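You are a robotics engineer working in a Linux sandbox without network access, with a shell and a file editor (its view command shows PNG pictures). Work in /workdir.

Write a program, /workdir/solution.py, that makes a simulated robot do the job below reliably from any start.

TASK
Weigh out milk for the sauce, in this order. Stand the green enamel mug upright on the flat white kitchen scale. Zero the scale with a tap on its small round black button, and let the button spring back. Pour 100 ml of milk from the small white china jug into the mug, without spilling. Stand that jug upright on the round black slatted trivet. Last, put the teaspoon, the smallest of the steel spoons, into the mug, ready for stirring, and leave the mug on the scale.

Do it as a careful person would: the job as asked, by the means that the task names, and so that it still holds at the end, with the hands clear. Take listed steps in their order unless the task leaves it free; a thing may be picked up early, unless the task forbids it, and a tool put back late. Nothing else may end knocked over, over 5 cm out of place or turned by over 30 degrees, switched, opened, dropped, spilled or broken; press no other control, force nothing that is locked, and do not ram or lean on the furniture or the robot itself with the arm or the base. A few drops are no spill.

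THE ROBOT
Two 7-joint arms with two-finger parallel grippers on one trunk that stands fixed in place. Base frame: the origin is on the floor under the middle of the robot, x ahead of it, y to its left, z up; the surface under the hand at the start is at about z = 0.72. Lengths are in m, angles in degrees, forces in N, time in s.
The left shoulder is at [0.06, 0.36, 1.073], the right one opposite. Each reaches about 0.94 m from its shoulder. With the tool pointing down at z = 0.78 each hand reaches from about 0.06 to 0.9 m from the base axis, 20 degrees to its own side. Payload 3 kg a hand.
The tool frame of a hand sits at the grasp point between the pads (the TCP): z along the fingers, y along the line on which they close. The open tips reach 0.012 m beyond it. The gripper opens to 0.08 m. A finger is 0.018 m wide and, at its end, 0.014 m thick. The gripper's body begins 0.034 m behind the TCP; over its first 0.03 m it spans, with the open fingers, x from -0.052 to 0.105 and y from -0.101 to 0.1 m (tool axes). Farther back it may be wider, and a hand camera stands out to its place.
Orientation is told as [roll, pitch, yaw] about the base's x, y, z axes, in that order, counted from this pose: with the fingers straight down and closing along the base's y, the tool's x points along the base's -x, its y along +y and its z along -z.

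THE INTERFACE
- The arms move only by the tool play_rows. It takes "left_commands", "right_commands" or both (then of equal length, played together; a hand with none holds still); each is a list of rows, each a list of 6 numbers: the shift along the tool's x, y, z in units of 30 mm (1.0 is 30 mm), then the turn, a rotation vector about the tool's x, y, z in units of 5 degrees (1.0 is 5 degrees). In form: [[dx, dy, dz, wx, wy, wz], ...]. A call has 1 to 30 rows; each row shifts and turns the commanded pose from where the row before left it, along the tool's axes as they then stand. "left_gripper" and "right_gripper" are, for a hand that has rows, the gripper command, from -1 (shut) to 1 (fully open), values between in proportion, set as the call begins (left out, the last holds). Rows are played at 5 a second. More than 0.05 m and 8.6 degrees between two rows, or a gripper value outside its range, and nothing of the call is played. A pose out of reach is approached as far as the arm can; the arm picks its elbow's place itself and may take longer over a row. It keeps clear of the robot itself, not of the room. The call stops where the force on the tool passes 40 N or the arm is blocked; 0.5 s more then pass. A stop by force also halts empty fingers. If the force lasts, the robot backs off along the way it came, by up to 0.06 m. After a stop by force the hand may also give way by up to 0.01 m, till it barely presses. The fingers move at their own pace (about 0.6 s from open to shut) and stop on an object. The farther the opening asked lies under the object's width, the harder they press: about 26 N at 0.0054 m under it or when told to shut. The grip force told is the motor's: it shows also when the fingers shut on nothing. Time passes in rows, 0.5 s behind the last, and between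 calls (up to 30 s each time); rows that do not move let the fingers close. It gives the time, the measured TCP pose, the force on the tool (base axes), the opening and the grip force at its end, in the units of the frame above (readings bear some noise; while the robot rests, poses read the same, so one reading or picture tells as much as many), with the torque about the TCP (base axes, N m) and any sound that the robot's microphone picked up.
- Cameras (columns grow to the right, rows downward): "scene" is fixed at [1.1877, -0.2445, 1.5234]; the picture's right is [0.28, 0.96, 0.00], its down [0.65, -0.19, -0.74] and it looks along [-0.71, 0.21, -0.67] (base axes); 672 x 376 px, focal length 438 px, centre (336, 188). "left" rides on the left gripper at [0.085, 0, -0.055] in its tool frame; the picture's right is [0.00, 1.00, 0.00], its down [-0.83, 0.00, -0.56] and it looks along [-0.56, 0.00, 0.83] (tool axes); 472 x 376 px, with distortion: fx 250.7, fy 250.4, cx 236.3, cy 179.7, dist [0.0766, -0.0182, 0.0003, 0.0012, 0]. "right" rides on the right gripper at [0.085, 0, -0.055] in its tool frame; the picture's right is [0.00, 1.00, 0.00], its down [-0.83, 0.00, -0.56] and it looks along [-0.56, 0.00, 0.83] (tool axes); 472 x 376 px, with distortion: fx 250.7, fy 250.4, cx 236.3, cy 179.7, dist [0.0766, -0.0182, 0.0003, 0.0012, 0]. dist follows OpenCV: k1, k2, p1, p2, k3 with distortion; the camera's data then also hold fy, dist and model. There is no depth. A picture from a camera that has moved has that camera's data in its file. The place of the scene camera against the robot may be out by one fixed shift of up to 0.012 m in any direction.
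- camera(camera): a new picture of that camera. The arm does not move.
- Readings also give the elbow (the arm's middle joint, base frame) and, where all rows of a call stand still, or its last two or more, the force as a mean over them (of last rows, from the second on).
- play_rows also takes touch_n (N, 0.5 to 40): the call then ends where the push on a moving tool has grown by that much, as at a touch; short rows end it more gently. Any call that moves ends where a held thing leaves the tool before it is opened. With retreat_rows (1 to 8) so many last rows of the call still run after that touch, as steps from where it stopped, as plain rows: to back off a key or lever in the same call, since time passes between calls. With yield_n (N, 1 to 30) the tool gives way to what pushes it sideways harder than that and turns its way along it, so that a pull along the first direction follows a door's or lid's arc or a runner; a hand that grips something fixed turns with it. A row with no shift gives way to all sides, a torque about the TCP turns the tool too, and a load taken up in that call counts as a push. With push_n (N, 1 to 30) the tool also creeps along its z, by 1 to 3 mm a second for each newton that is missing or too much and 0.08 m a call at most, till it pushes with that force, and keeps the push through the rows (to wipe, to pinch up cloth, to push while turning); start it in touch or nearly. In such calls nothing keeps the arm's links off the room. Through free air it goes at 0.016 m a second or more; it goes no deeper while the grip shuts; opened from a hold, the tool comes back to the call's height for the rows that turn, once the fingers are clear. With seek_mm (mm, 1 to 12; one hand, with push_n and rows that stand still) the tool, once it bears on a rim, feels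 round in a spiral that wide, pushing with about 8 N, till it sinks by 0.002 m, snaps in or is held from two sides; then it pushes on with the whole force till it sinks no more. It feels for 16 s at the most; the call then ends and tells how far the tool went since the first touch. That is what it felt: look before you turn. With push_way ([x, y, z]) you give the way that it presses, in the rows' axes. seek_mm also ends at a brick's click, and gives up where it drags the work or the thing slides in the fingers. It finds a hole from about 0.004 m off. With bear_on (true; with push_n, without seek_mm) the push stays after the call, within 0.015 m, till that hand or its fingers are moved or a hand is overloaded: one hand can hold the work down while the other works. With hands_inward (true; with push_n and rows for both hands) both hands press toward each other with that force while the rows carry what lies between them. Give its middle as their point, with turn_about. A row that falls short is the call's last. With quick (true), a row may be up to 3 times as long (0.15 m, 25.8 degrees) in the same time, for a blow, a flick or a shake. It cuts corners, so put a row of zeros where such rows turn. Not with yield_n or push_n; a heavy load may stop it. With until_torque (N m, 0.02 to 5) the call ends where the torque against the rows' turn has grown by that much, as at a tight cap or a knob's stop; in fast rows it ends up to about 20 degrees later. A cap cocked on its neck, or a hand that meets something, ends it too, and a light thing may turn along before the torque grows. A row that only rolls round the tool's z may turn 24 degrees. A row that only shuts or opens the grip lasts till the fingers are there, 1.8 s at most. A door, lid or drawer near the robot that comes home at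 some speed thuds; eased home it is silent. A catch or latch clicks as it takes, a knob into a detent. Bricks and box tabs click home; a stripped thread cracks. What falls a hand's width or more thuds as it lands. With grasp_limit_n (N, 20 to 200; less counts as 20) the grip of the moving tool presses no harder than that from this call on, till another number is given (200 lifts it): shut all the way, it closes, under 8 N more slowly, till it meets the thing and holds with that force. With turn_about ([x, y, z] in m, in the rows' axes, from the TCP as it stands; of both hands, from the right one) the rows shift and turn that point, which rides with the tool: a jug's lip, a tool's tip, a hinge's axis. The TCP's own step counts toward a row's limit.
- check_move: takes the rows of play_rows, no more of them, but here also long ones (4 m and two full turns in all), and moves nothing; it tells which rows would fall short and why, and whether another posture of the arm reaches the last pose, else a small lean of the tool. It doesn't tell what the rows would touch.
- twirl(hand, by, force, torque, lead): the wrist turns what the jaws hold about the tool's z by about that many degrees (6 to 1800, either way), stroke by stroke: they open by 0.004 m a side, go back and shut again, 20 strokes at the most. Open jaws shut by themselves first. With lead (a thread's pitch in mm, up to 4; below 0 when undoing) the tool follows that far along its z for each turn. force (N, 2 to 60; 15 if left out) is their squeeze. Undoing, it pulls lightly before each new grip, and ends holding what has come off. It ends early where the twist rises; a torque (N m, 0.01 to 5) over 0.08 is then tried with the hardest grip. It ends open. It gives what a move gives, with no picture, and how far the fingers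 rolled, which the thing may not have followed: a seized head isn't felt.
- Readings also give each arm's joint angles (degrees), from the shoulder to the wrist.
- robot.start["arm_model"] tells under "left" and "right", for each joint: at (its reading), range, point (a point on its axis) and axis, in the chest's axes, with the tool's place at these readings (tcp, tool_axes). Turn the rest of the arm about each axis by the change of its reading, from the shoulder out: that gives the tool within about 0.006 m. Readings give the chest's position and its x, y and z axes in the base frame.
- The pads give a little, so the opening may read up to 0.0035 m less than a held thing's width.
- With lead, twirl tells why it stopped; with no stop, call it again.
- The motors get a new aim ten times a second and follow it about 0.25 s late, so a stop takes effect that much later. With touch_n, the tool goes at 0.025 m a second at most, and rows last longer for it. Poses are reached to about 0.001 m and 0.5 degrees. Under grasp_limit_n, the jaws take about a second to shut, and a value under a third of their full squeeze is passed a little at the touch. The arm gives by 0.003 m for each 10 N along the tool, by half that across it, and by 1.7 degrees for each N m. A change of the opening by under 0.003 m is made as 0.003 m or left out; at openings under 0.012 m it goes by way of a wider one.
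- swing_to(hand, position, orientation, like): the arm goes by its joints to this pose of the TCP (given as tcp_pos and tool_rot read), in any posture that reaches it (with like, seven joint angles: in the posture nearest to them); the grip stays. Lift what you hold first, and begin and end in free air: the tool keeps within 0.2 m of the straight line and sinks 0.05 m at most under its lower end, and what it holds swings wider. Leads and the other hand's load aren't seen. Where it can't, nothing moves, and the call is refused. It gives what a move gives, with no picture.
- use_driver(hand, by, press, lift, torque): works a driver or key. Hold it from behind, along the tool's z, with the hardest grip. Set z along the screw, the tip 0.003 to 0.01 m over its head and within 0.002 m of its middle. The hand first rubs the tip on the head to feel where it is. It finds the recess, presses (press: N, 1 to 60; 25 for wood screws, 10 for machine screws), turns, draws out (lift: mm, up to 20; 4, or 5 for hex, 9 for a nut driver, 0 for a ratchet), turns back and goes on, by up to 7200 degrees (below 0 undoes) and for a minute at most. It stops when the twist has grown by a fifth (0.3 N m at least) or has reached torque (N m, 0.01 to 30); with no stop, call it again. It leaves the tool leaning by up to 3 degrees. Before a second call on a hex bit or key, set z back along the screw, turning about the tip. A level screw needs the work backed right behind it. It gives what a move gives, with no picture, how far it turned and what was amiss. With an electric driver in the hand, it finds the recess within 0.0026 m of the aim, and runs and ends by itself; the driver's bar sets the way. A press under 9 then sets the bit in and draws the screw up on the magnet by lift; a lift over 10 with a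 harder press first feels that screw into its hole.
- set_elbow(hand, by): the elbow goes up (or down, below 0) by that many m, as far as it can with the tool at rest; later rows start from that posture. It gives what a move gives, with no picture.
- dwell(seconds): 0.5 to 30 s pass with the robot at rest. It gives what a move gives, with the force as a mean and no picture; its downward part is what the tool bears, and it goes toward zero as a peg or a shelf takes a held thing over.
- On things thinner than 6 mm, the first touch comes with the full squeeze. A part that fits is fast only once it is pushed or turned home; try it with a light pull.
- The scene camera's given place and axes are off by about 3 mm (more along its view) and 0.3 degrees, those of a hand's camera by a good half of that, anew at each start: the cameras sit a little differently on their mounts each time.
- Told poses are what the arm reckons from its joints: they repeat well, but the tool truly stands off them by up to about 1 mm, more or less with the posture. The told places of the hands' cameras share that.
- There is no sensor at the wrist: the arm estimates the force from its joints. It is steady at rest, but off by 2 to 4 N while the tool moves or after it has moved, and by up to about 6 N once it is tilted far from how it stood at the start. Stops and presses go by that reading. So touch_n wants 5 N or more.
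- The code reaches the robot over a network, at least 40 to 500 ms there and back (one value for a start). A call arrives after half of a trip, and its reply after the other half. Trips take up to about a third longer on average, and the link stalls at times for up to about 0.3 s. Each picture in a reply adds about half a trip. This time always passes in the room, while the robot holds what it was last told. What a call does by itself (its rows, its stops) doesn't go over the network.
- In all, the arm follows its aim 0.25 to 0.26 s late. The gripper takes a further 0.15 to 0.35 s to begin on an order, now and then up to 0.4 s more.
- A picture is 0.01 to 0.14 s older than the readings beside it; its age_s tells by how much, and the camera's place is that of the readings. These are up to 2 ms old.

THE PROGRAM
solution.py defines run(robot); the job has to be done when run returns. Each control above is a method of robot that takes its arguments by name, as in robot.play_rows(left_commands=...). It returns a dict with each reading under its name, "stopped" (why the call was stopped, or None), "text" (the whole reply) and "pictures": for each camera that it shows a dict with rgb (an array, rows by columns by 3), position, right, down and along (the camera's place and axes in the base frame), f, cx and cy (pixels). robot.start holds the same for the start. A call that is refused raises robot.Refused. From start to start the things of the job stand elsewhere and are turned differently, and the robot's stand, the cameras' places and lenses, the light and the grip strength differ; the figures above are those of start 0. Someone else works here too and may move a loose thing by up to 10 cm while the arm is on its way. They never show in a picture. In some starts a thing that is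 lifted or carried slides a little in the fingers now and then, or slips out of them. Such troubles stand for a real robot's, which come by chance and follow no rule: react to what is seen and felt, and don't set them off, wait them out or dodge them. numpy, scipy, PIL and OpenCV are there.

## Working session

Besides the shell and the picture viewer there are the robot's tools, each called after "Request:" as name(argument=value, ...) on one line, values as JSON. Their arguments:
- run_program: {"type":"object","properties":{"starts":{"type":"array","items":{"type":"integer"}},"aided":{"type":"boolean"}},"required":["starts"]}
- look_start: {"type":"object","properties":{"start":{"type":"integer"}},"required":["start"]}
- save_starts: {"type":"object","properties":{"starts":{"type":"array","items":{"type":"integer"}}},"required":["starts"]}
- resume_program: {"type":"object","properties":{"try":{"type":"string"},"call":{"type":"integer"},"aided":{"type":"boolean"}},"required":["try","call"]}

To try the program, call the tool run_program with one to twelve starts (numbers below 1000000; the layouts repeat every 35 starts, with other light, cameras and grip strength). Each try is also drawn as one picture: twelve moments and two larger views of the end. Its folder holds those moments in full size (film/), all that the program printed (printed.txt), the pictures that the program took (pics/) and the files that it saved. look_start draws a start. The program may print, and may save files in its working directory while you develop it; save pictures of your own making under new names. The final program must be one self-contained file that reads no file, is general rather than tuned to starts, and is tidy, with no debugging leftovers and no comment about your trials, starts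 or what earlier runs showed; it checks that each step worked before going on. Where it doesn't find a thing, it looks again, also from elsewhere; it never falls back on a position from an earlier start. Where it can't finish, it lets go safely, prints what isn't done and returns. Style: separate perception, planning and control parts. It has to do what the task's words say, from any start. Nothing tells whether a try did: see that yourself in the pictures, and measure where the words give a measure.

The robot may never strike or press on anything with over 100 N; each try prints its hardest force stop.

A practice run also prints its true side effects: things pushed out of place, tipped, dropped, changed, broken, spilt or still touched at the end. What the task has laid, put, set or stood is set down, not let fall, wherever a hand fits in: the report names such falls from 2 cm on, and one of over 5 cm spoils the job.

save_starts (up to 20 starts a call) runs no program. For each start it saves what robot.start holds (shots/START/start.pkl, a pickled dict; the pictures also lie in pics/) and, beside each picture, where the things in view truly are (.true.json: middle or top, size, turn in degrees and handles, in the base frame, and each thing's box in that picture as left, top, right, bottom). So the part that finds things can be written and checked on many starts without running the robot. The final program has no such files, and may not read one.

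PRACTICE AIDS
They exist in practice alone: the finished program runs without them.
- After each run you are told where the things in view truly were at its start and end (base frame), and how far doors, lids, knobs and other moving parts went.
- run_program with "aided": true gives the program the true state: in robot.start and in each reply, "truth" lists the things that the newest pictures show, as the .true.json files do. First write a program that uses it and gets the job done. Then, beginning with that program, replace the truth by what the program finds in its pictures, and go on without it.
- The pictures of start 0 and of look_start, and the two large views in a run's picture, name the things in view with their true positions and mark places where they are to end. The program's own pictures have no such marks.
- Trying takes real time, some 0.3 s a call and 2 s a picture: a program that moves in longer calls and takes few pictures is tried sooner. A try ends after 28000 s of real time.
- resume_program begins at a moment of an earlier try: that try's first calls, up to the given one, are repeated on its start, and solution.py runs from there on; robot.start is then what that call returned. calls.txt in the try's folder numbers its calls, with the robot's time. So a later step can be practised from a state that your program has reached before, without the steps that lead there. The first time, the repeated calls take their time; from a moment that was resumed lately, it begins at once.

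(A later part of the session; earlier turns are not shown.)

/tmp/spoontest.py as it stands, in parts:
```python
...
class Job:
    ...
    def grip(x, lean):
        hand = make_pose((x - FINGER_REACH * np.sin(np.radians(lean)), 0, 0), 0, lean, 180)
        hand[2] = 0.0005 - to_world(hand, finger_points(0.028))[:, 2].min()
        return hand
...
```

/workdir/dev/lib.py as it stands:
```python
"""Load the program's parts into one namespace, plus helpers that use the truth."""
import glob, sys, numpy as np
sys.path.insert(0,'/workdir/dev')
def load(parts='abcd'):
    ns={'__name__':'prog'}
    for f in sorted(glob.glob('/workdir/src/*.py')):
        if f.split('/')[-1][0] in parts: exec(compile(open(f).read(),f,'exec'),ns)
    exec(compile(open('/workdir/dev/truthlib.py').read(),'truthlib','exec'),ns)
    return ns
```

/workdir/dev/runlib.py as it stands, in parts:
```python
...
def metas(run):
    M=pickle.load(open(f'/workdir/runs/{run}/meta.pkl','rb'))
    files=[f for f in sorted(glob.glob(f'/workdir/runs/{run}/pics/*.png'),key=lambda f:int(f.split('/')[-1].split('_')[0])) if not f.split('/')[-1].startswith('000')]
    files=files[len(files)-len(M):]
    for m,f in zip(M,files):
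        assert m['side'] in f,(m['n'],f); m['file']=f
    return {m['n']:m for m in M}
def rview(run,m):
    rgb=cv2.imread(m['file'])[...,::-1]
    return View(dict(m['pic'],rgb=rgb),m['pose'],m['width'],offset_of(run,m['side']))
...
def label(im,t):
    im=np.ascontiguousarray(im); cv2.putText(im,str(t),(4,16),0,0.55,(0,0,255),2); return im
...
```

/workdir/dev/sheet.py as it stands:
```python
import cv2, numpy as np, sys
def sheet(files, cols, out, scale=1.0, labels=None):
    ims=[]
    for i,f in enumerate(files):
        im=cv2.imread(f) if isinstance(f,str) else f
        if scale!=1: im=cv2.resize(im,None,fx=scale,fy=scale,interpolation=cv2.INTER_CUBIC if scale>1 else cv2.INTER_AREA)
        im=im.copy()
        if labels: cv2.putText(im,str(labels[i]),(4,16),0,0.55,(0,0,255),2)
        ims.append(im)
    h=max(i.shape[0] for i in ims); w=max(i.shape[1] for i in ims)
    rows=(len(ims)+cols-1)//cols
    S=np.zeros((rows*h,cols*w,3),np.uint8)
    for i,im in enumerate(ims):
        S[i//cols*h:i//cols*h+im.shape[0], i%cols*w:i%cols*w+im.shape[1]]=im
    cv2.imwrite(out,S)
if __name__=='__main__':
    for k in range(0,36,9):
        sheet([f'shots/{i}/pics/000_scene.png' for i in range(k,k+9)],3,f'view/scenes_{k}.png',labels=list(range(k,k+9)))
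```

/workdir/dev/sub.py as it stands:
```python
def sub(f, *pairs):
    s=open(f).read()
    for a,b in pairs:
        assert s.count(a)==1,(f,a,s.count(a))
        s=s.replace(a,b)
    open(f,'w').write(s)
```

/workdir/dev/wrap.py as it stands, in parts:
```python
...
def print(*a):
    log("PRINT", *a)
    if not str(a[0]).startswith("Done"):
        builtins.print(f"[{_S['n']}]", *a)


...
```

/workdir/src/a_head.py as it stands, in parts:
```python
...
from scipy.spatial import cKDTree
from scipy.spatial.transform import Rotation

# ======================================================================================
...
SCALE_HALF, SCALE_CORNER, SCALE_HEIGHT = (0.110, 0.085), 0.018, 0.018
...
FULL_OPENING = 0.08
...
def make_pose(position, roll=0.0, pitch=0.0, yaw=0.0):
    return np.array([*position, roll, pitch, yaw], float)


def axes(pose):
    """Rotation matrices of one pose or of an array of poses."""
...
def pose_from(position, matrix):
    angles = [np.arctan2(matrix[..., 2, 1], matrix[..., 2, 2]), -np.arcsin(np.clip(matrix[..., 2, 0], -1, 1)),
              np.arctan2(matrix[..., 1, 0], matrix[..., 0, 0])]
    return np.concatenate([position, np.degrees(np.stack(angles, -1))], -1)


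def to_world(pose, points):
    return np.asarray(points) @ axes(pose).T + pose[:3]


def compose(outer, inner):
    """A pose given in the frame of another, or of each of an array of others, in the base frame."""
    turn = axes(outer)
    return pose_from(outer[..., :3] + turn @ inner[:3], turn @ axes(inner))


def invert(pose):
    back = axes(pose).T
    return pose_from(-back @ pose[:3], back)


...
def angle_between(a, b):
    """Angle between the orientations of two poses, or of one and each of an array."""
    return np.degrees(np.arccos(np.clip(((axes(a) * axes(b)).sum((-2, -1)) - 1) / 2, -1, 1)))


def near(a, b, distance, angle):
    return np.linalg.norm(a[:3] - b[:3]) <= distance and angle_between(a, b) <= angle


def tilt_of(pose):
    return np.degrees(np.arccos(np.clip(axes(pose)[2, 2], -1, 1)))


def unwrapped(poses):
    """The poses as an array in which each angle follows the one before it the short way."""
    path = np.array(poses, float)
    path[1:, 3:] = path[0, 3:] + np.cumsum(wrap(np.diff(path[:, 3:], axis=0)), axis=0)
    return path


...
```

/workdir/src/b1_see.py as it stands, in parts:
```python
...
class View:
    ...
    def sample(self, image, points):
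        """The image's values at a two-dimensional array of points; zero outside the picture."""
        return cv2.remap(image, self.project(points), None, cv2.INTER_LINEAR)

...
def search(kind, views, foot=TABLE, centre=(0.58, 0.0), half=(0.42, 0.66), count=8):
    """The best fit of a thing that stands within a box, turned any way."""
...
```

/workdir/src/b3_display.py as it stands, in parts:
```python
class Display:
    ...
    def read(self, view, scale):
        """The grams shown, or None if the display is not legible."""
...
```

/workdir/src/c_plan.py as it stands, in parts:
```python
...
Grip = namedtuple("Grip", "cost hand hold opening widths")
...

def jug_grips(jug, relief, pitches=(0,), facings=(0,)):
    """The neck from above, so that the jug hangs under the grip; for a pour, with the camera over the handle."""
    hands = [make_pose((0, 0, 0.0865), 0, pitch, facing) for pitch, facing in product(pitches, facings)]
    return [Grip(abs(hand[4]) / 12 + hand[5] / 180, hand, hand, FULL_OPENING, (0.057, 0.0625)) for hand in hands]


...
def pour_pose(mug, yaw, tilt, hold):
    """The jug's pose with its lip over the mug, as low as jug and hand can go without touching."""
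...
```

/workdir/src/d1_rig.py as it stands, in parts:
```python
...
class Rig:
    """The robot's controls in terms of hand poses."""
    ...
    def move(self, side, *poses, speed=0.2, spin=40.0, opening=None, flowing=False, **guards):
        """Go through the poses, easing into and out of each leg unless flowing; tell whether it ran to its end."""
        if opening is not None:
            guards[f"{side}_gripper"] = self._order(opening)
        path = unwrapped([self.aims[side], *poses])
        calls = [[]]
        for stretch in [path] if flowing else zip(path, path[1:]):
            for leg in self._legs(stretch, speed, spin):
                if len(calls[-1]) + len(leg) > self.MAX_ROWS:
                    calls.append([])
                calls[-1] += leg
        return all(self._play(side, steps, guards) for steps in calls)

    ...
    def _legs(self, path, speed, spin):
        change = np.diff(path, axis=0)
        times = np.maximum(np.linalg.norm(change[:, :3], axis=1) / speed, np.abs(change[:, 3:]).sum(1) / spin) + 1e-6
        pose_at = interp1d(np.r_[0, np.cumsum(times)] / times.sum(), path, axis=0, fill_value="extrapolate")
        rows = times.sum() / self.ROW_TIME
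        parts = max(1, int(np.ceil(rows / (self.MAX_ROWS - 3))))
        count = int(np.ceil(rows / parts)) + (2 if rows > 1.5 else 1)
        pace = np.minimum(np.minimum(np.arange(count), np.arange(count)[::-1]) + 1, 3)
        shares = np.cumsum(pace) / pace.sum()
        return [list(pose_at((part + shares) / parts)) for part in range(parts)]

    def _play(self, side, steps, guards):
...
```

```bash
cd /workdir/dev; cp -r ../src src_before_D; cat > t_yaw.py <<'E'
from runlib import *
mug=make_pose((0,0,0))
hold=make_pose((0,0,0.086),yaw=34)
ts=(22,30,38,46,56,66,76,82)
H=unwrapped([compose(pour_pose(mug,0,t,hold),hold) for t in ts])
print(H[:,3:].round(0)); print((np.abs(np.diff(H[:,3:],axis=0)).sum(1)/np.diff(ts)).round(2))
# deviation of the Euler interpolation from the jug's own tilt, ready -> 22 and 76 -> 66
for a,b in ((compose(make_pose((0,0,0.102)),hold),H[0]),(H[6],H[5])):
    j=compose((a+b)/2,invert(hold)); print(j.round(4))
E
OMP_NUM_THREADS=1 python t_yaw.py
```

```text
[[13. 18. 36.]
 [18. 24. 38.]
 [24. 31. 41.]
 [30. 37. 44.]
 [40. 43. 50.]
 [51. 49. 59.]
 [66. 54. 70.]
 [76. 55. 78.]]
[1.68 1.82 2.   2.26 2.62 3.02 3.27]
[-0.0386  0.0001  0.0976  0.1662 11.0452  0.5296]
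[-0.1245  0.      0.113   0.9079 71.0944  0.9438]
```

```bash
cd /workdir; python - <<'E'
import sys; sys.path.insert(0,'dev')
from sub import sub
sub('src/a_head.py',("from scipy.spatial.transform import Rotation\n","from scipy.spatial.transform import Rotation, Slerp\n"),
 ('"""Angle between the orientations of two poses, or of one and each of an array."""','"""Angle between the orientations of two poses; either may be an array of poses."""'))
sub('src/d1_rig.py',
("path = unwrapped([self.aims[side], *poses])","path = np.array([self.aims[side], *poses])"),
("for stretch in [path] if flowing else zip(path, path[1:]):","for stretch in [path] if flowing else np.stack([path[:-1], path[1:]], 1):"),
('''        change = np.diff(path, axis=0)
        times = np.maximum(np.linalg.norm(change[:, :3], axis=1) / speed, np.abs(change[:, 3:]).sum(1) / spin) + 1e-6
        pose_at = interp1d(np.r_[0, np.cumsum(times)] / times.sum(), path, axis=0, fill_value="extrapolate")
        rows = times.sum() / self.ROW_TIME
''','''        lengths, turns = np.linalg.norm(np.diff(path[:, :3], axis=0), axis=1), angle_between(path[:-1], path[1:])
        times = np.r_[0, np.cumsum(np.maximum(lengths / speed, turns / spin) + 1e-6)]
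        place_at = interp1d(times / times[-1], path[:, :3], axis=0)
        turn_at = Slerp(times / times[-1], Rotation.from_matrix(axes(path)))
        rows = times[-1] / self.ROW_TIME
'''),
('''        shares = np.cumsum(pace) / pace.sum()
        return [list(pose_at((part + shares) / parts)) for part in range(parts)]
''','''        shares = (np.arange(parts)[:, None] + np.cumsum(pace) / pace.sum()) / parts
        return [list(pose_from(place_at(part), turn_at(part).as_matrix())) for part in shares]
'''))
sub('src/c_plan.py',
('''def jug_grips(jug, relief, pitches=(0,), facings=(0,)):
    """The neck from above, so that the jug hangs under the grip; for a pour, with the camera over the handle."""
    hands = [make_pose((0, 0, 0.0865), 0, pitch, facing) for pitch, facing in product(pitches, facings)]
    return [Grip(abs(hand[4]) / 12 + hand[5] / 180, hand, hand, FULL_OPENING, (0.057, 0.0625)) for hand in hands]
''','''def jug_grips(jug, relief, pitches=(0,), facings=(-34, 34)):
    """The narrowest part of the neck from above, so that the jug hangs under the grip.

    For a pour the pads close askew to the axis of the tilt, which keeps the jug from swinging between them.
    """
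    hands = [make_pose((0, 0, 0.086), 0, pitch, facing) for pitch, facing in product(pitches, facings)]
    return [Grip(abs(hand[4]) / 12 + abs(hand[5]) / 180, hand, hand, FULL_OPENING, (0.057, 0.0625)) for hand in hands]
'''))
E
cd dev; cat > t_legs.py <<'E'
from runlib import *
rng=np.random.default_rng(0); worst=0; worst_d=0; most=0
for _ in range(3000):
    n=rng.integers(2,12)
    path=np.cumsum(rng.normal(size=(n,6))*[.05,.05,.05,20,20,40]*rng.choice([0,0.01,1,3],size=(n,1)),0)
    legs=Rig._legs(Rig,path,rng.choice([0.008,0.04,0.2]),rng.choice([12,35,40]))
    st=np.array([path[0]]+sum(legs,[]))
    worst=max(worst,angle_between(st[:-1],st[1:]).max()); worst_d=max(worst_d,np.linalg.norm(np.diff(st[:,:3],axis=0),axis=1).max()); most=max(most,*map(len,legs))
    assert near(st[-1],path[-1],1e-9,1e-3)
print(worst,worst_d,most)
E
OMP_NUM_THREADS=1 python t_legs.py; cd ..; ./build.sh dev
```

```text
7.999762724329123 0.03999880815036424 29
2159 solution.py
```

Request:
run_program(starts=[165,1002,94,101,130,163,99,142], aided=true)

```text
start 165: the program ran to its end; ended at 433 s after 211 calls; force stops 0; side effects: none; picture: runs/040_start165/film.png
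truly, at the start (base frame, m): enamel mug middle [0.344, 0.096, 0.76], turned -28.0 degrees; kitchen scale pan top [0.643, 0.195, 0.738], turned -90.0 degrees; kitchen scale tare button middle [0.539, 0.14, 0.739], slid to -0.0 (shut 0.0, open 0.002); milk jug middle [0.294, -0.169, 0.77], turned -168.0 degrees; trivet top [0.318, -0.333, 0.738], turned -178.0 degrees; teaspoon middle [0.288, 0.536, 0.727], turned 0.0 degrees; serving spoon middle [0.66, 0.35, 0.731], turned 180.0 degrees; ladle middle [0.66, 0.45, 0.764], turned 180.0 degrees; kitchen scale middle [0.625, 0.195, 0.729], turned -90.0 degrees; groundnut bowl middle [0.575, 0.0, 0.754], turned 180.0 degrees; salt dish middle [0.685, -0.17, 0.743], turned 180.0 degrees; mortar middle [0.725, -0.025, 0.765], turned 180.0 degrees; bowl of boiled managu middle [0.655, -0.35, 0.76], turned 180.0 degrees
truly, at the end (base frame, m): enamel mug middle [0.632, 0.21, 0.778], turned 115.0 degrees; kitchen scale pan top [0.643, 0.195, 0.738], turned -90.0 degrees; kitchen scale tare button middle [0.539, 0.14, 0.739], slid to -0.0 (shut 0.0, open 0.002); milk jug middle [0.328, -0.307, 0.788], turned 0.0 degrees; trivet top [0.318, -0.333, 0.738], turned -178.0 degrees; teaspoon middle [0.621, 0.199, 0.796], turned -1.0 degrees; trivet middle [0.318, -0.333, 0.729], turned -178.0 degrees; ladle middle [0.66, 0.45, 0.764], turned 180.0 degrees; front left ring knob middle [0.567, -0.605, 0.767], turned to 0.0 degrees (shut 0.0, open 160.0)
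truly, parts that move: kitchen scale tare button slides from 0 (shut) to 2 (open) mm: -0 at the start, -0 to -0 on the way, -0 at the end; front left ring knob turns from 0 (shut) to 160 (open) degrees: 0 at the start, 0 to 0 on the way, 0 at the end; dial turns from 0 (shut) to 355 (open) degrees: 0 at the start, 0 to 0 on the way, 0 at the end
left: [] milk 104 t 433.1 calls 211 cpu 125

start 1002: the program ran to its end; ended at 428 s after 224 calls; force stops 0; side effects: none; picture: runs/040_start1002/film.png
truly, at the start (base frame, m): enamel mug middle [0.304, 0.15, 0.76], turned 22.0 degrees; kitchen scale pan top [0.643, 0.095, 0.738], turned -90.0 degrees; kitchen scale tare button middle [0.539, 0.04, 0.739], slid to -0.0 (shut 0.0, open 0.002); milk jug middle [0.323, -0.026, 0.77], turned 129.0 degrees; trivet top [0.366, -0.469, 0.738], turned 174.0 degrees; teaspoon middle [0.385, 0.398, 0.727], turned 130.0 degrees; ladle middle [0.66, 0.35, 0.764], turned 180.0 degrees; mortar middle [0.725, -0.125, 0.765], turned 180.0 degrees; serving spoon middle [0.66, 0.25, 0.731], turned 180.0 degrees; groundnut bowl middle [0.575, -0.1, 0.754], turned 180.0 degrees; salt dish middle [0.685, -0.27, 0.743], turned 180.0 degrees; kitchen scale middle [0.625, 0.095, 0.729], turned -90.0 degrees; pestle middle [0.775, 0.08, 0.739], turned -85.0 degrees
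truly, at the end (base frame, m): enamel mug middle [0.631, 0.111, 0.778], turned 120.0 degrees; kitchen scale pan top [0.643, 0.095, 0.738], turned -90.0 degrees; kitchen scale tare button middle [0.539, 0.04, 0.739], slid to -0.0 (shut 0.0, open 0.002); milk jug middle [0.379, -0.475, 0.788], turned -30.0 degrees; trivet top [0.366, -0.469, 0.738], turned 174.0 degrees; teaspoon middle [0.624, 0.09, 0.796], turned 55.0 degrees; trivet middle [0.366, -0.469, 0.729], turned 174.0 degrees
truly, parts that move: kitchen scale tare button slides from 0 (shut) to 2 (open) mm: -0 at the start, -0 to -0 on the way, -0 at the end; dial turns from 0 (shut) to 355 (open) degrees: 0 at the start, 0 to 0 on the way, 0 at the end
[193] Trying again: the spoon is not where it was.
left: [] milk 103 t 428.1 calls 224 cpu 131

start 94: the program ran to its end; ended at 360 s after 200 calls; force stops 0; side effects: none; picture: runs/040_start94/film.png
truly, at the start (base frame, m): enamel mug middle [0.261, 0.101, 0.76], turned -113.0 degrees; kitchen scale pan top [0.643, 0.195, 0.738], turned -90.0 degrees; kitchen scale tare button middle [0.539, 0.14, 0.739], slid to -0.0 (shut 0.0, open 0.002); milk jug middle [0.363, -0.053, 0.77], turned -56.0 degrees; trivet top [0.411, -0.271, 0.738], turned 151.0 degrees; teaspoon middle [0.464, 0.211, 0.727], turned 70.0 degrees; groundnut bowl middle [0.575, 0.0, 0.754], turned 180.0 degrees; salt dish middle [0.685, -0.17, 0.743], turned 180.0 degrees; ladle middle [0.66, 0.45, 0.764], turned 180.0 degrees; trivet middle [0.411, -0.271, 0.729], turned 151.0 degrees; serving spoon middle [0.66, 0.35, 0.731], turned 180.0 degrees; mortar middle [0.725, -0.025, 0.765], turned 180.0 degrees; bowl of boiled managu middle [0.655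, -0.35, 0.76], turned 180.0 degrees; kitchen scale middle [0.625, 0.195, 0.729], turned -90.0 degrees
truly, at the end (base frame, m): enamel mug middle [0.629, 0.212, 0.778], turned 121.0 degrees; kitchen scale pan top [0.643, 0.195, 0.738], turned -90.0 degrees; kitchen scale tare button middle [0.539, 0.14, 0.739], slid to -0.0 (shut 0.0, open 0.002); milk jug middle [0.399, -0.285, 0.788], turned -120.0 degrees; teaspoon middle [0.633, 0.181, 0.796], turned 80.0 degrees; trivet middle [0.411, -0.271, 0.729], turned 151.0 degrees; ladle middle [0.66, 0.45, 0.764], turned 180.0 degrees; front left ring knob middle [0.567, -0.605, 0.767], turned to 0.0 degrees (shut 0.0, open 160.0)
truly, parts that move: kitchen scale tare button slides from 0 (shut) to 2 (open) mm: -0 at the start, -0 to -0 on the way, -0 at the end; front left ring knob turns from 0 (shut) to 160 (open) degrees: 0 at the start, 0 to 0 on the way, 0 at the end; dial turns from 0 (shut) to 355 (open) degrees: 0 at the start, 0 to 0 on the way, 0 at the end
[18] Trying again: the mug is not where it was.
left: [] milk 103 t 360.0 calls 200 cpu 105

start 101: the program ran to its end; ended at 428 s after 217 calls; force stops 0; side effects: none; picture: runs/040_start101/film.png
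truly, at the start (base frame, m): enamel mug middle [0.454, 0.044, 0.76], turned 86.0 degrees; kitchen scale pan top [0.693, 0.145, 0.738], turned -90.0 degrees; kitchen scale tare button middle [0.589, 0.09, 0.739], slid to -0.0 (shut 0.0, open 0.002); milk jug middle [0.318, -0.037, 0.77], turned 15.0 degrees; trivet top [0.417, -0.477, 0.738], turned 162.0 degrees; teaspoon middle [0.318, 0.446, 0.727], turned 1.0 degrees; groundnut bowl middle [0.625, -0.05, 0.754], turned 180.0 degrees; salt dish middle [0.735, -0.22, 0.743], turned 180.0 degrees; mortar middle [0.775, -0.075, 0.765], turned 180.0 degrees; ladle middle [0.71, 0.4, 0.764], turned 180.0 degrees; serving spoon middle [0.71, 0.3, 0.731], turned 180.0 degrees; bowl of boiled managu middle [0.705, -0.4, 0.76], turned 180.0 degrees; kitchen scale middle [0.675, 0.145, 0.729], turned -90.0 degrees
truly, at the end (base frame, m): enamel mug middle [0.678, 0.157, 0.778], turned 122.0 degrees; kitchen scale pan top [0.693, 0.145, 0.738], turned -90.0 degrees; kitchen scale tare button middle [0.589, 0.09, 0.739], slid to -0.0 (shut 0.0, open 0.002); milk jug middle [0.416, -0.493, 0.788], turned -90.0 degrees; trivet top [0.417, -0.477, 0.738], turned 162.0 degrees; teaspoon middle [0.67, 0.138, 0.796], turned 20.0 degrees; trivet middle [0.417, -0.477, 0.729], turned 162.0 degrees
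truly, parts that move: kitchen scale tare button slides from 0 (shut) to 2 (open) mm: -0 at the start, -0 to -0 on the way, -0 at the end; dial turns from 0 (shut) to 355 (open) degrees: 0 at the start, 0 to 0 on the way, 0 at the end; front left ring knob turns from 0 (shut) to 160 (open) degrees: 0 at the start, 0 to 0 on the way, 0 at the end
left: [] milk 102 t 427.8 calls 217 cpu 124

start 130: the program ran to its end; ended at 507 s after 231 calls; force stops 0; side effects: none; picture: runs/040_start130/film.png
truly, at the start (base frame, m): enamel mug middle [0.344, 0.096, 0.76], turned -28.0 degrees; kitchen scale pan top [0.643, 0.195, 0.738], turned -90.0 degrees; kitchen scale tare button middle [0.539, 0.14, 0.739], slid to -0.0 (shut 0.0, open 0.002); milk jug middle [0.294, -0.169, 0.77], turned -168.0 degrees; trivet top [0.318, -0.333, 0.738], turned -178.0 degrees; teaspoon middle [0.288, 0.536, 0.727], turned 0.0 degrees; groundnut bowl middle [0.575, 0.0, 0.754], turned 180.0 degrees; ladle middle [0.66, 0.45, 0.764], turned 180.0 degrees; serving spoon middle [0.66, 0.35, 0.731], turned 180.0 degrees; mortar middle [0.725, -0.025, 0.765], turned 180.0 degrees; kitchen scale middle [0.625, 0.195, 0.729], turned -90.0 degrees; trivet middle [0.318, -0.333, 0.729], turned -178.0 degrees; salt dish middle [0.685, -0.17, 0.743], turned 180.0 degrees
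truly, at the end (base frame, m): enamel mug middle [0.635, 0.21, 0.778], turned 117.0 degrees; kitchen scale pan top [0.643, 0.195, 0.738], turned -90.0 degrees; kitchen scale tare button middle [0.539, 0.14, 0.739], slid to -0.0 (shut 0.0, open 0.002); milk jug middle [0.326, -0.306, 0.788], turned -1.0 degrees; trivet top [0.318, -0.333, 0.738], turned -178.0 degrees; teaspoon middle [0.624, 0.198, 0.796], turned 0.0 degrees; trivet middle [0.318, -0.333, 0.729], turned -178.0 degrees; ladle middle [0.66, 0.45, 0.764], turned 180.0 degrees
truly, parts that move: kitchen scale tare button slides from 0 (shut) to 2 (open) mm: -0 at the start, -0 to -0 on the way, -0 at the end; front left ring knob turns from 0 (shut) to 160 (open) degrees: 0 at the start, 0 to 0 on the way, 0 at the end; dial turns from 0 (shut) to 355 (open) degrees: 0 at the start, 0 to 0 on the way, 0 at the end
[194] Trying again: the spoon slipped out.
left: [] milk 103 t 506.6 calls 231 cpu 127

start 163: the program ran to its end; ended at 418 s after 202 calls; force stops 0; side effects: none; picture: runs/040_start163/film.png
truly, at the start (base frame, m): enamel mug middle [0.383, 0.238, 0.76], turned 105.0 degrees; kitchen scale pan top [0.643, 0.195, 0.738], turned -90.0 degrees; kitchen scale tare button middle [0.539, 0.14, 0.739], slid to -0.0 (shut 0.0, open 0.002); milk jug middle [0.428, -0.22, 0.77], turned 161.0 degrees; trivet top [0.385, -0.414, 0.738], turned 38.0 degrees; teaspoon middle [0.378, 0.458, 0.727], turned 5.0 degrees; ladle middle [0.66, 0.45, 0.764], turned 180.0 degrees; serving spoon middle [0.66, 0.35, 0.731], turned 180.0 degrees; salt dish middle [0.685, -0.17, 0.743], turned 180.0 degrees; mortar middle [0.725, -0.025, 0.765], turned 180.0 degrees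; groundnut bowl middle [0.575, 0.0, 0.754], turned 180.0 degrees; bowl of boiled managu middle [0.655, -0.35, 0.76], turned 180.0 degrees
truly, at the end (base frame, m): enamel mug middle [0.63, 0.209, 0.778], turned 116.0 degrees; kitchen scale pan top [0.643, 0.195, 0.738], turned -90.0 degrees; kitchen scale tare button middle [0.539, 0.14, 0.739], slid to -0.0 (shut 0.0, open 0.002); milk jug middle [0.394, -0.428, 0.788], turned -60.0 degrees; trivet top [0.385, -0.414, 0.738], turned 38.0 degrees; teaspoon middle [0.619, 0.197, 0.796], turned -1.0 degrees; trivet middle [0.385, -0.414, 0.729], turned 38.0 degrees; ladle middle [0.66, 0.45, 0.764], turned 180.0 degrees
truly, parts that move: kitchen scale tare button slides from 0 (shut) to 2 (open) mm: -0 at the start, -0 to -0 on the way, -0 at the end; front left ring knob turns from 0 (shut) to 160 (open) degrees: 0 at the start, 0 to 0 on the way, 0 at the end; dial turns from 0 (shut) to 355 (open) degrees: 0 at the start, 0 to 0 on the way, 0 at the end
left: [] milk 104 t 417.7 calls 202 cpu 122

start 99: the program ran to its end; ended at 536 s after 239 calls; force stops 0; side effects: none; picture: runs/040_start99/film.png
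truly, at the start (base frame, m): enamel mug middle [0.453, 0.32, 0.76], turned -89.0 degrees; kitchen scale pan top [0.643, 0.195, 0.738], turned -90.0 degrees; kitchen scale tare button middle [0.539, 0.14, 0.739], slid to -0.0 (shut 0.0, open 0.002); milk jug middle [0.391, -0.037, 0.77], turned 125.0 degrees; trivet top [0.362, -0.236, 0.738], turned -3.0 degrees; teaspoon middle [0.284, 0.442, 0.727], turned 23.0 degrees; groundnut bowl middle [0.575, 0.0, 0.754], turned 180.0 degrees; mortar middle [0.725, -0.025, 0.765], turned 180.0 degrees; kitchen scale middle [0.625, 0.195, 0.729], turned -90.0 degrees; salt dish middle [0.685, -0.17, 0.743], turned 180.0 degrees; pestle middle [0.775, 0.18, 0.739], turned -85.0 degrees; ladle middle [0.66, 0.45, 0.764], turned 180.0 degrees; serving spoon middle [0.66, 0.35, 0.731], turned 180.0 degrees
truly, at the end (base frame, m): enamel mug middle [0.627, 0.207, 0.778], turned 124.0 degrees; kitchen scale pan top [0.643, 0.195, 0.738], turned -90.0 degrees; kitchen scale tare button middle [0.539, 0.14, 0.739], slid to -0.0 (shut 0.0, open 0.002); milk jug middle [0.381, -0.236, 0.788], turned 0.0 degrees; trivet top [0.362, -0.236, 0.738], turned -4.0 degrees; teaspoon middle [0.623, 0.186, 0.795], turned 43.0 degrees; ladle middle [0.66, 0.45, 0.764], turned 180.0 degrees; front left ring knob middle [0.567, -0.605, 0.767], turned to 0.0 degrees (shut 0.0, open 160.0)
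truly, parts that move: kitchen scale tare button slides from 0 (shut) to 2 (open) mm: -0 at the start, -0 to -0 on the way, -0 at the end; front left ring knob turns from 0 (shut) to 160 (open) degrees: 0 at the start, 0 to 0 on the way, 0 at the end; back left ring knob turns from 0 (shut) to 160 (open) degrees: 0 at the start, 0 to 0 on the way, 0 at the end; dial turns from 0 (shut) to 355 (open) degrees: 0 at the start, 0 to 0 on the way, 0 at the end
[201] Trying again: the spoon slipped out.
left: [] milk 103 t 536.2 calls 239 cpu 169

start 142: the program ran to its end; ended at 479 s after 222 calls; force stops 0; side effects: none; picture: runs/040_start142/film.png
truly, at the start (base frame, m): enamel mug middle [0.412, 0.072, 0.76], turned 117.0 degrees; kitchen scale pan top [0.743, 0.145, 0.738], turned -90.0 degrees; kitchen scale tare button middle [0.639, 0.09, 0.739], slid to -0.0 (shut 0.0, open 0.002); milk jug middle [0.367, -0.09, 0.77], turned -114.0 degrees; trivet top [0.447, -0.326, 0.738], turned 138.0 degrees; teaspoon middle [0.399, 0.33, 0.727], turned 122.0 degrees; groundnut bowl middle [0.675, -0.05, 0.754], turned 180.0 degrees; trivet middle [0.447, -0.326, 0.729], turned 138.0 degrees; salt dish middle [0.785, -0.22, 0.743], turned 180.0 degrees; ladle middle [0.76, 0.4, 0.764], turned 180.0 degrees; mortar middle [0.825, -0.075, 0.765], turned 180.0 degrees; serving spoon middle [0.76, 0.3, 0.731], turned 180.0 degrees; bowl of boiled managu middle [0.755, -0.4, 0.76], turned 180.0 degrees; kitchen scale middle [0.725, 0.145, 0.729], turned -90.0 degrees
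truly, at the end (base frame, m): enamel mug middle [0.73, 0.161, 0.778], turned 119.0 degrees; kitchen scale pan top [0.743, 0.145, 0.738], turned -90.0 degrees; kitchen scale tare button middle [0.639, 0.09, 0.739], slid to -0.0 (shut 0.0, open 0.002); milk jug middle [0.464, -0.325, 0.788], turned 0.0 degrees; teaspoon middle [0.733, 0.133, 0.797], turned 89.0 degrees; trivet middle [0.447, -0.326, 0.729], turned 138.0 degrees
truly, parts that move: kitchen scale tare button slides from 0 (shut) to 2 (open) mm: -0 at the start, -0 to -0 on the way, -0 at the end; dial turns from 0 (shut) to 355 (open) degrees: 0 at the start, 0 to 0 on the way, 0 at the end
[172] Trying again: the spoon slipped out.
[186] Trying again: the spoon is not in view.
left: [] milk 103 t 479.1 calls 222 cpu 117
```

```bash
cd /workdir; cat > dev/t_pourlog.py <<'E'
import sys,glob,re,numpy as np
for d in sorted(sum([glob.glob(f'/workdir/runs/{p}*') for p in sys.argv[1:]],[])):
    L=open(d+'/log.txt').read().split('\n'); rows=[]; w=[]; reads=[]; inp=[]
    for l in L:
        m=re.search(r'HOLD jug ([\d.-]+) \[(.*?)\] err \[(.*?)\] \[(.*?)\] tilt (\d+)',l)
        if m: rows.append([float(m[1]),*map(float,m[2].split()),*map(float,m[3].split()),*map(float,m[4].split()),int(m[5])])
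        m=re.search(r' w (0\.0(?:59|6[0-2])\d*) g ([\d.]+)',l)
        if m and float(m[2])>10: w.append((float(m[1]),float(m[2])))
        m=re.search(r'READ (\S+)',l)
        if m and rows and rows[-1][-1]>20: reads.append(m[1])
        m=re.search(r'INPLACE mug (\w+) \[(.*?)\]',l)
        if m and rows and rows[-1][-1]>20: inp.append(m[1][0])
    R=np.array(rows); P=R[R[:,-1]>20]; w=np.array(w)
    print(d[-13:],f'g {np.median(w[:,1]):.0f} w {w[:,0].min()}..{w[:,0].max()} yaw {P[0,6]:.0f} score all {R[:,0].min():.2f} pour {P[:,0].min():.2f}..{P[:,0].max():.2f} |err| mm {np.abs(P[:,7:10]).max(0).round(1)} deg {np.abs(P[:,10:13]).max(0).round(1)} maxtilt {P[:,-1].max():.0f}',''.join(inp),' '.join(r for r in reads if r!="0"))
E
python dev/t_pourlog.py 040_; grep -l "STOP\|REFUSED" runs/040_*/log.txt; grep -h "REFUSED" runs/040_*/log.txt | cut -c1-220
```

```text
040_start1002 g 20 w 0.0598..0.0598 yaw -34 score all 0.66 pour 0.66..0.89 |err| mm [2.6 1.9 1.4] deg [1.2 0.7 1.4] maxtilt 65 TTTTTTTTTTTTTTTTTTTTT 2 8 20 32 44 59 76 88 94 97 100 102 103
/040_start101 g 21 w 0.0598..0.0598 yaw -34 score all 0.54 pour 0.68..0.89 |err| mm [2.8 2.5 1.6] deg [1.  0.7 1.3] maxtilt 66 TTTTTTTTTTTTTTTTTTTT 2 10 21 33 46 62 78 89 94 97 101 102
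/040_start130 g 21 w 0.0598..0.0598 yaw -34 score all 0.70 pour 0.78..0.92 |err| mm [2.3 1.6 2.9] deg [1.1 0.9 1.7] maxtilt 65 TTTTTTTTTTTTTTTTTTTTT 3 13 24 37 52 68 84 95 99 100 101 103 103
/040_start142 g 22 w 0.0596..0.0596 yaw 34 score all 0.66 pour 0.66..0.84 |err| mm [2.9 2.5 2.3] deg [0.8 0.9 1.3] maxtilt 65 TTTTTTTTTTTTTTTTTTT 3 13 25 39 53 69 86 95 98 101 103
/040_start163 g 21 w 0.0596..0.0599 yaw -34 score all 0.52 pour 0.66..0.86 |err| mm [1.9 3.7 2.5] deg [2.1 2.4 2.1] maxtilt 66 TTTTTTTTTTTTTTTTT 5 15 26 38 53 69 91 101 104
/040_start165 g 20 w 0.0598..0.0598 yaw -34 score all 0.37 pour 0.51..0.80 |err| mm [1.3 1.8 0.7] deg [0.8 0.8 1. ] maxtilt 66 TTTTTTNNNNNNNNNNNNNNNN 3 13 23 35 49 66 83 92 97 100 101 101 102 104
s/040_start94 g 20 w 0.0598..0.0598 yaw -34 score all 0.45 pour 0.65..0.80 |err| mm [1.9 1.  0.6] deg [1.3 0.6 1.5] maxtilt 65 TTTTTTTTTTTTTTTTTTTT 2 13 24 36 50 65 80 92 98 99 101 103
s/040_start99 g 21 w 0.0597..0.0597 yaw 34 score all 0.66 pour 0.66..0.84 |err| mm [1.3 2.7 0.7] deg [1.  0.8 0.9] maxtilt 65 TTTTTTTTTTTTTTTTTTT 2 11 23 36 50 67 85 91 98 101 103
runs/040_start1002/log.txt
runs/040_start101/log.txt
runs/040_start130/log.txt
runs/040_start142/log.txt
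runs/040_start163/log.txt
runs/040_start165/log.txt
runs/040_start94/log.txt
runs/040_start99/log.txt
```

```bash
cd /workdir/dev; cat > t_pourpics.py <<'E'
from runlib import *
ims=[]
for run in sys.argv[1:]:
    M=metas(run)
    ks=[k for k,m in M.items() if m['load'] and m['load'][1]=='jug' and m['side']==m['load'][0]]
    tilt={k:tilt_of(M[k]['pose']) for k in ks}
    top=max(ks,key=tilt.get); mid=min((k for k in ks if k<=top),key=lambda k:abs(tilt[k]-54))
    for k in (mid,mid+1,top,top+1):
        ims.append(label(cv2.imread(M[k]['file']),f'{run[4:]} {k} {M[k]["side"]} tilt {tilt.get(k,tilt.get(k-1)):.0f}'))
sheet(ims,4,'/workdir/view/a.png')
E
OMP_NUM_THREADS=1 python t_pourpics.py 040_start165 040_start1002 040_start142
```

```text
(no output)
```

View /workdir/view/a.png

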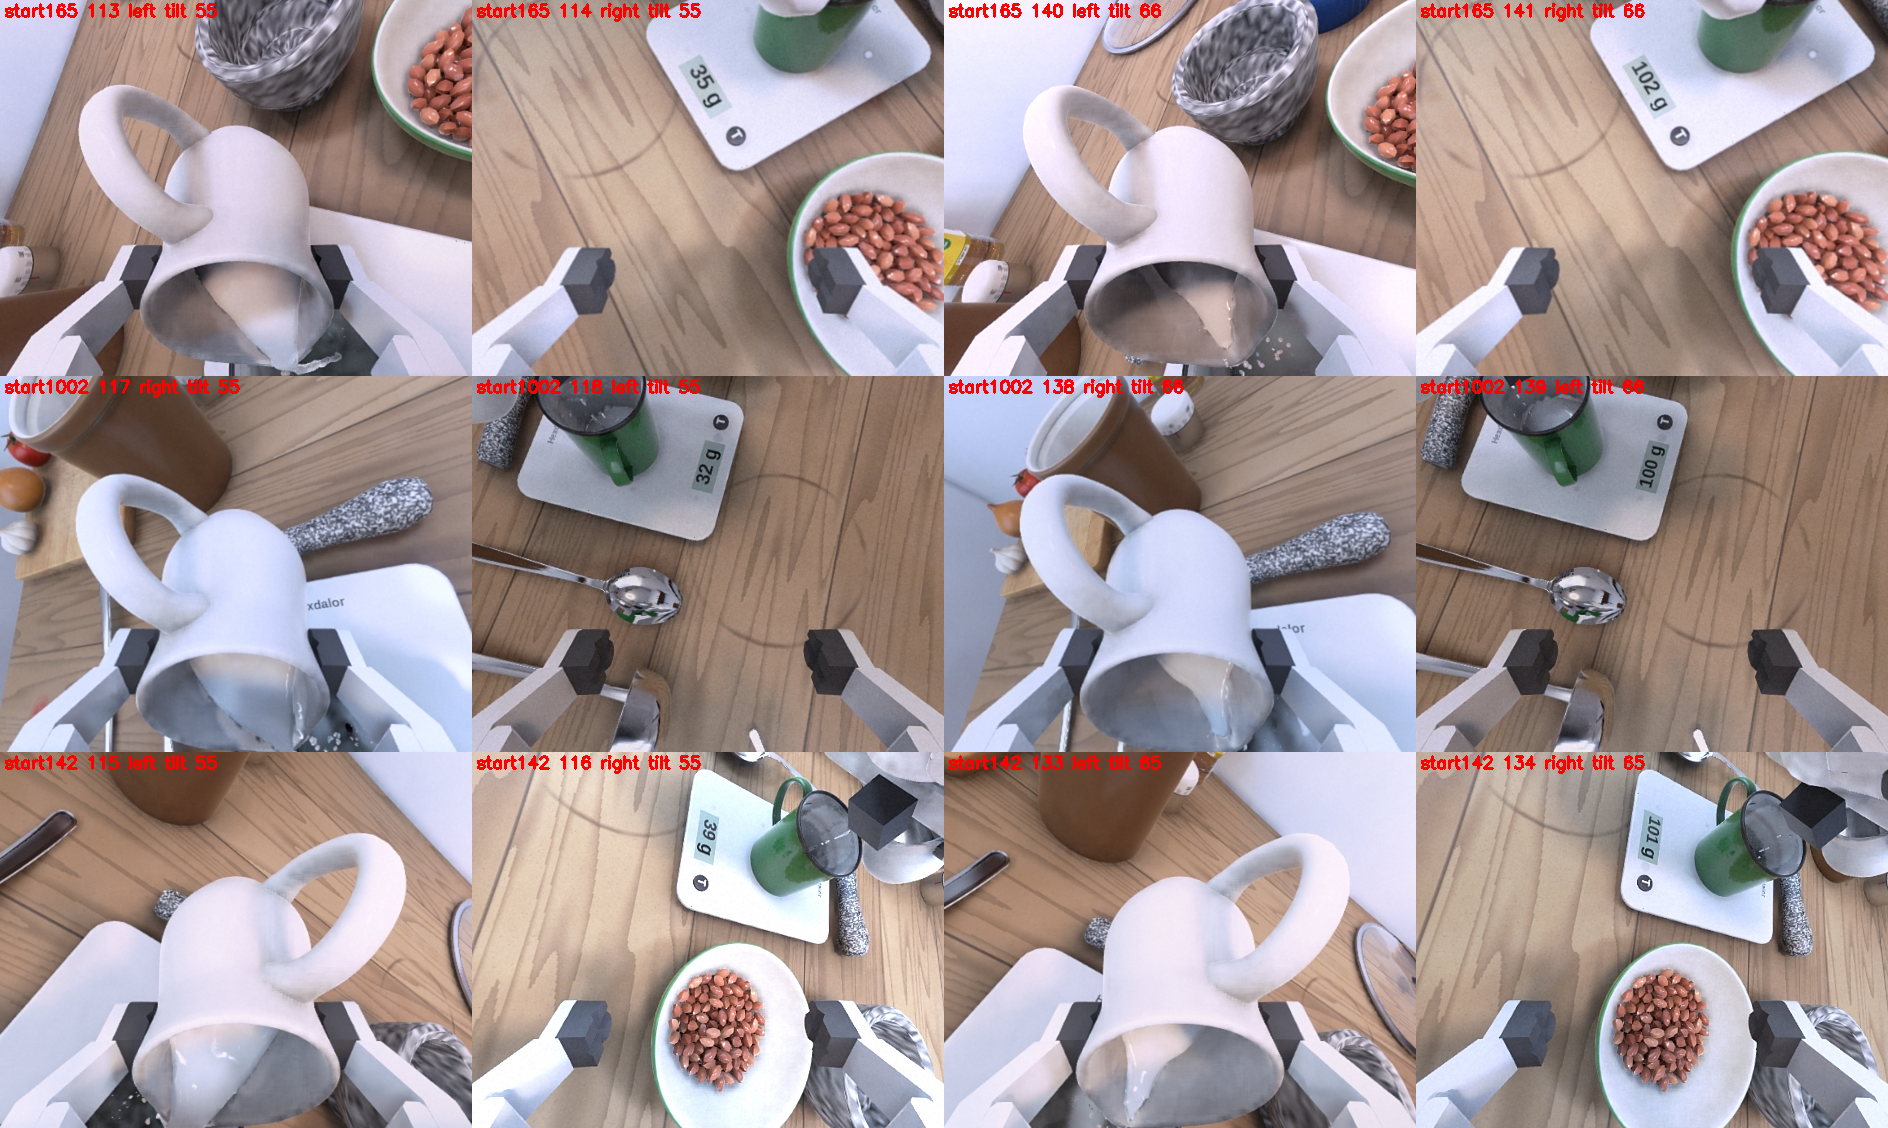

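```bash
cd /workdir/dev; cat > t_spot.py <<'E'
from runlib import *
ims=[]
for run in sys.argv[1:]:
    M=metas(run)
    ks=[k for k,m in M.items() if m['load'] and m['load'][1]=='jug' and m['side']!=m['load'][0] and np.linalg.norm(m['pose'][:2]-m['things']['scale'][:2])<0.33]
    for k in (ks[0],ks[-1]):
        v=rview(run,M[k]); u,w=np.meshgrid(np.arange(-0.115,0.115,0.0005),np.arange(-0.135,0.135,0.0006))
        ims.append(label(v.sample(v.rgb,to_world(M[k]['things']['scale'],np.dstack([-w,-u,0*u+SCALE_HEIGHT])))[...,::-1].astype(np.uint8),f'{run[4:]} {k}'))
sheet(ims,4,'/workdir/view/a.png')
E
OMP_NUM_THREADS=1 python t_spot.py 040_start165 040_start130 040_start163 040_start94 040_start101 040_start1002; grep -h STOP ../runs/040_*/log.txt | sed 's/.*STOP//' | cut -c1-40 | sort | uniq -c
```

```text
      2  stopped in row 10 (left hand): the forc
      1  stopped in row 10 (right hand): the for
      1  stopped in row 11 (left hand): the forc
      2  stopped in row 11 (right hand): the for
      5  stopped in row 12 (left hand): the forc
      1  stopped in row 12 (right hand): the for
      4  stopped in row 13 (left hand): the forc
      2  stopped in row 13 (right hand): the for
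      1  stopped in row 21 (left hand): the held
      2  stopped in row 22 (left hand): the forc
      1  stopped in row 5 (left hand): the held 
      1  stopped in row 9 (left hand): the held 
```

View /workdir/view/a.png

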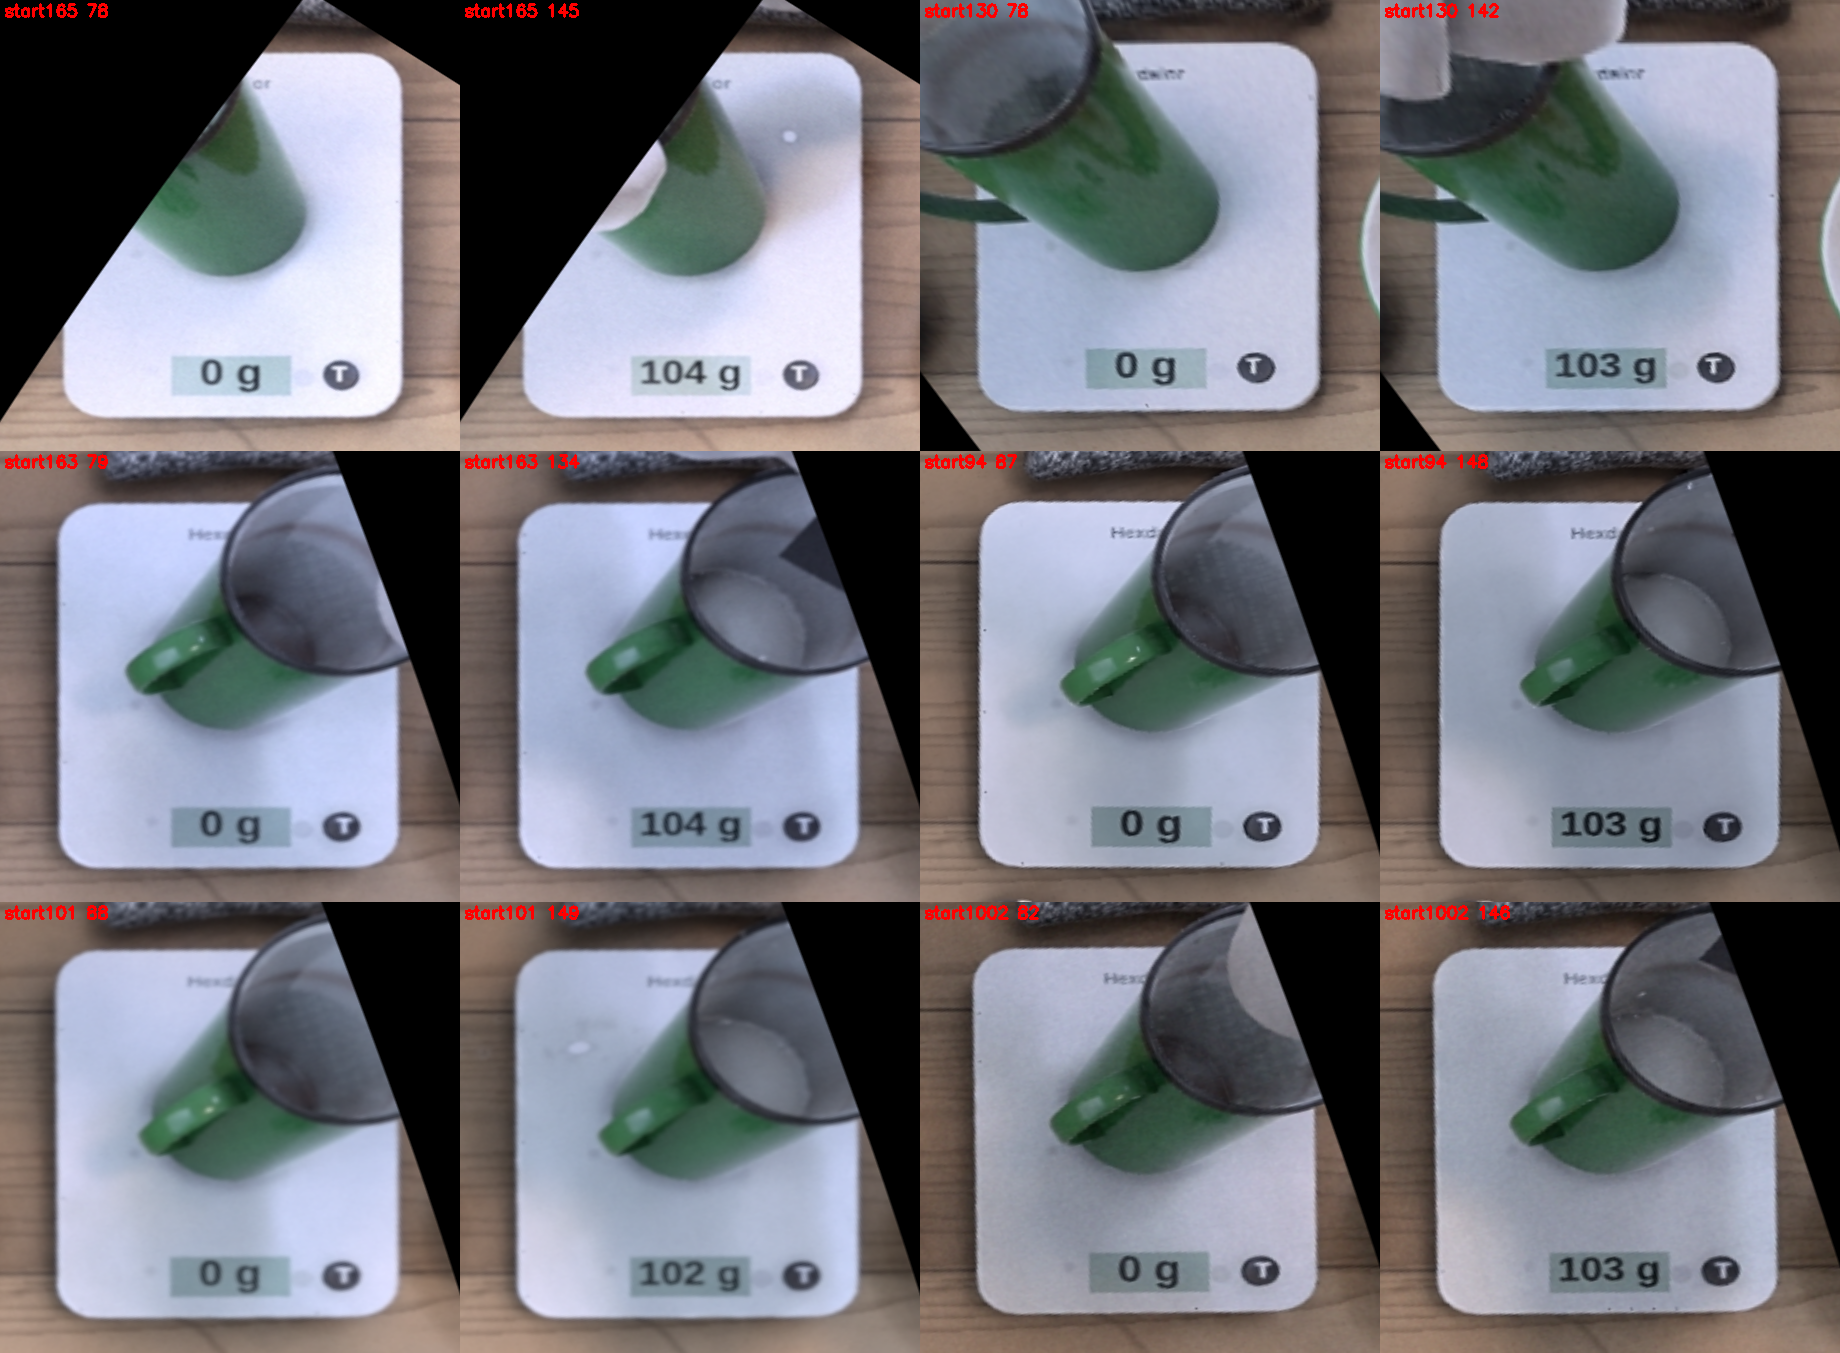

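```bash
cd /workdir/dev; cat > t_spot2.py <<'E'
from runlib import *
def pan(run,m,res=0.001):
    v=rview(run,m); u,w=np.meshgrid(np.arange(-0.115,0.115,res),np.arange(-0.135,0.135,res*1.2))
    return v.sample(v.rgb,to_world(m['things']['scale'],np.dstack([-w,-u,0*u+SCALE_HEIGHT])))[...,::-1].astype(np.uint8)
def watch(run):
    M=metas(run)
    return M,[k for k,m in M.items() if m['load'] and m['load'][1]=='jug' and m['side']!=m['load'][0] and np.linalg.norm(m['pose'][:2]-m['things']['scale'][:2])<0.33]
ims=[]
for run in ('040_start165','040_start101'):
    M,ks=watch(run)
    for k in ks[7:15]: ims.append(label(pan(run,M[k]),f'{run[9:]} {k} t{tilt_of(M[k]["poses"][M[k]["load"][0]]):.0f}'))
for d in sorted(glob.glob('/workdir/runs/029_*')+glob.glob('/workdir/runs/030_*')):
    run=d.split('/')[-1]; M,ks=watch(run)
    if ks: ims.append(label(pan(run,M[ks[-1]]),f'old {run[9:]}'))
sheet(ims,8,'/workdir/view/a.png')
E
OMP_NUM_THREADS=1 python t_spot2.py
```

```text
(no output)
```

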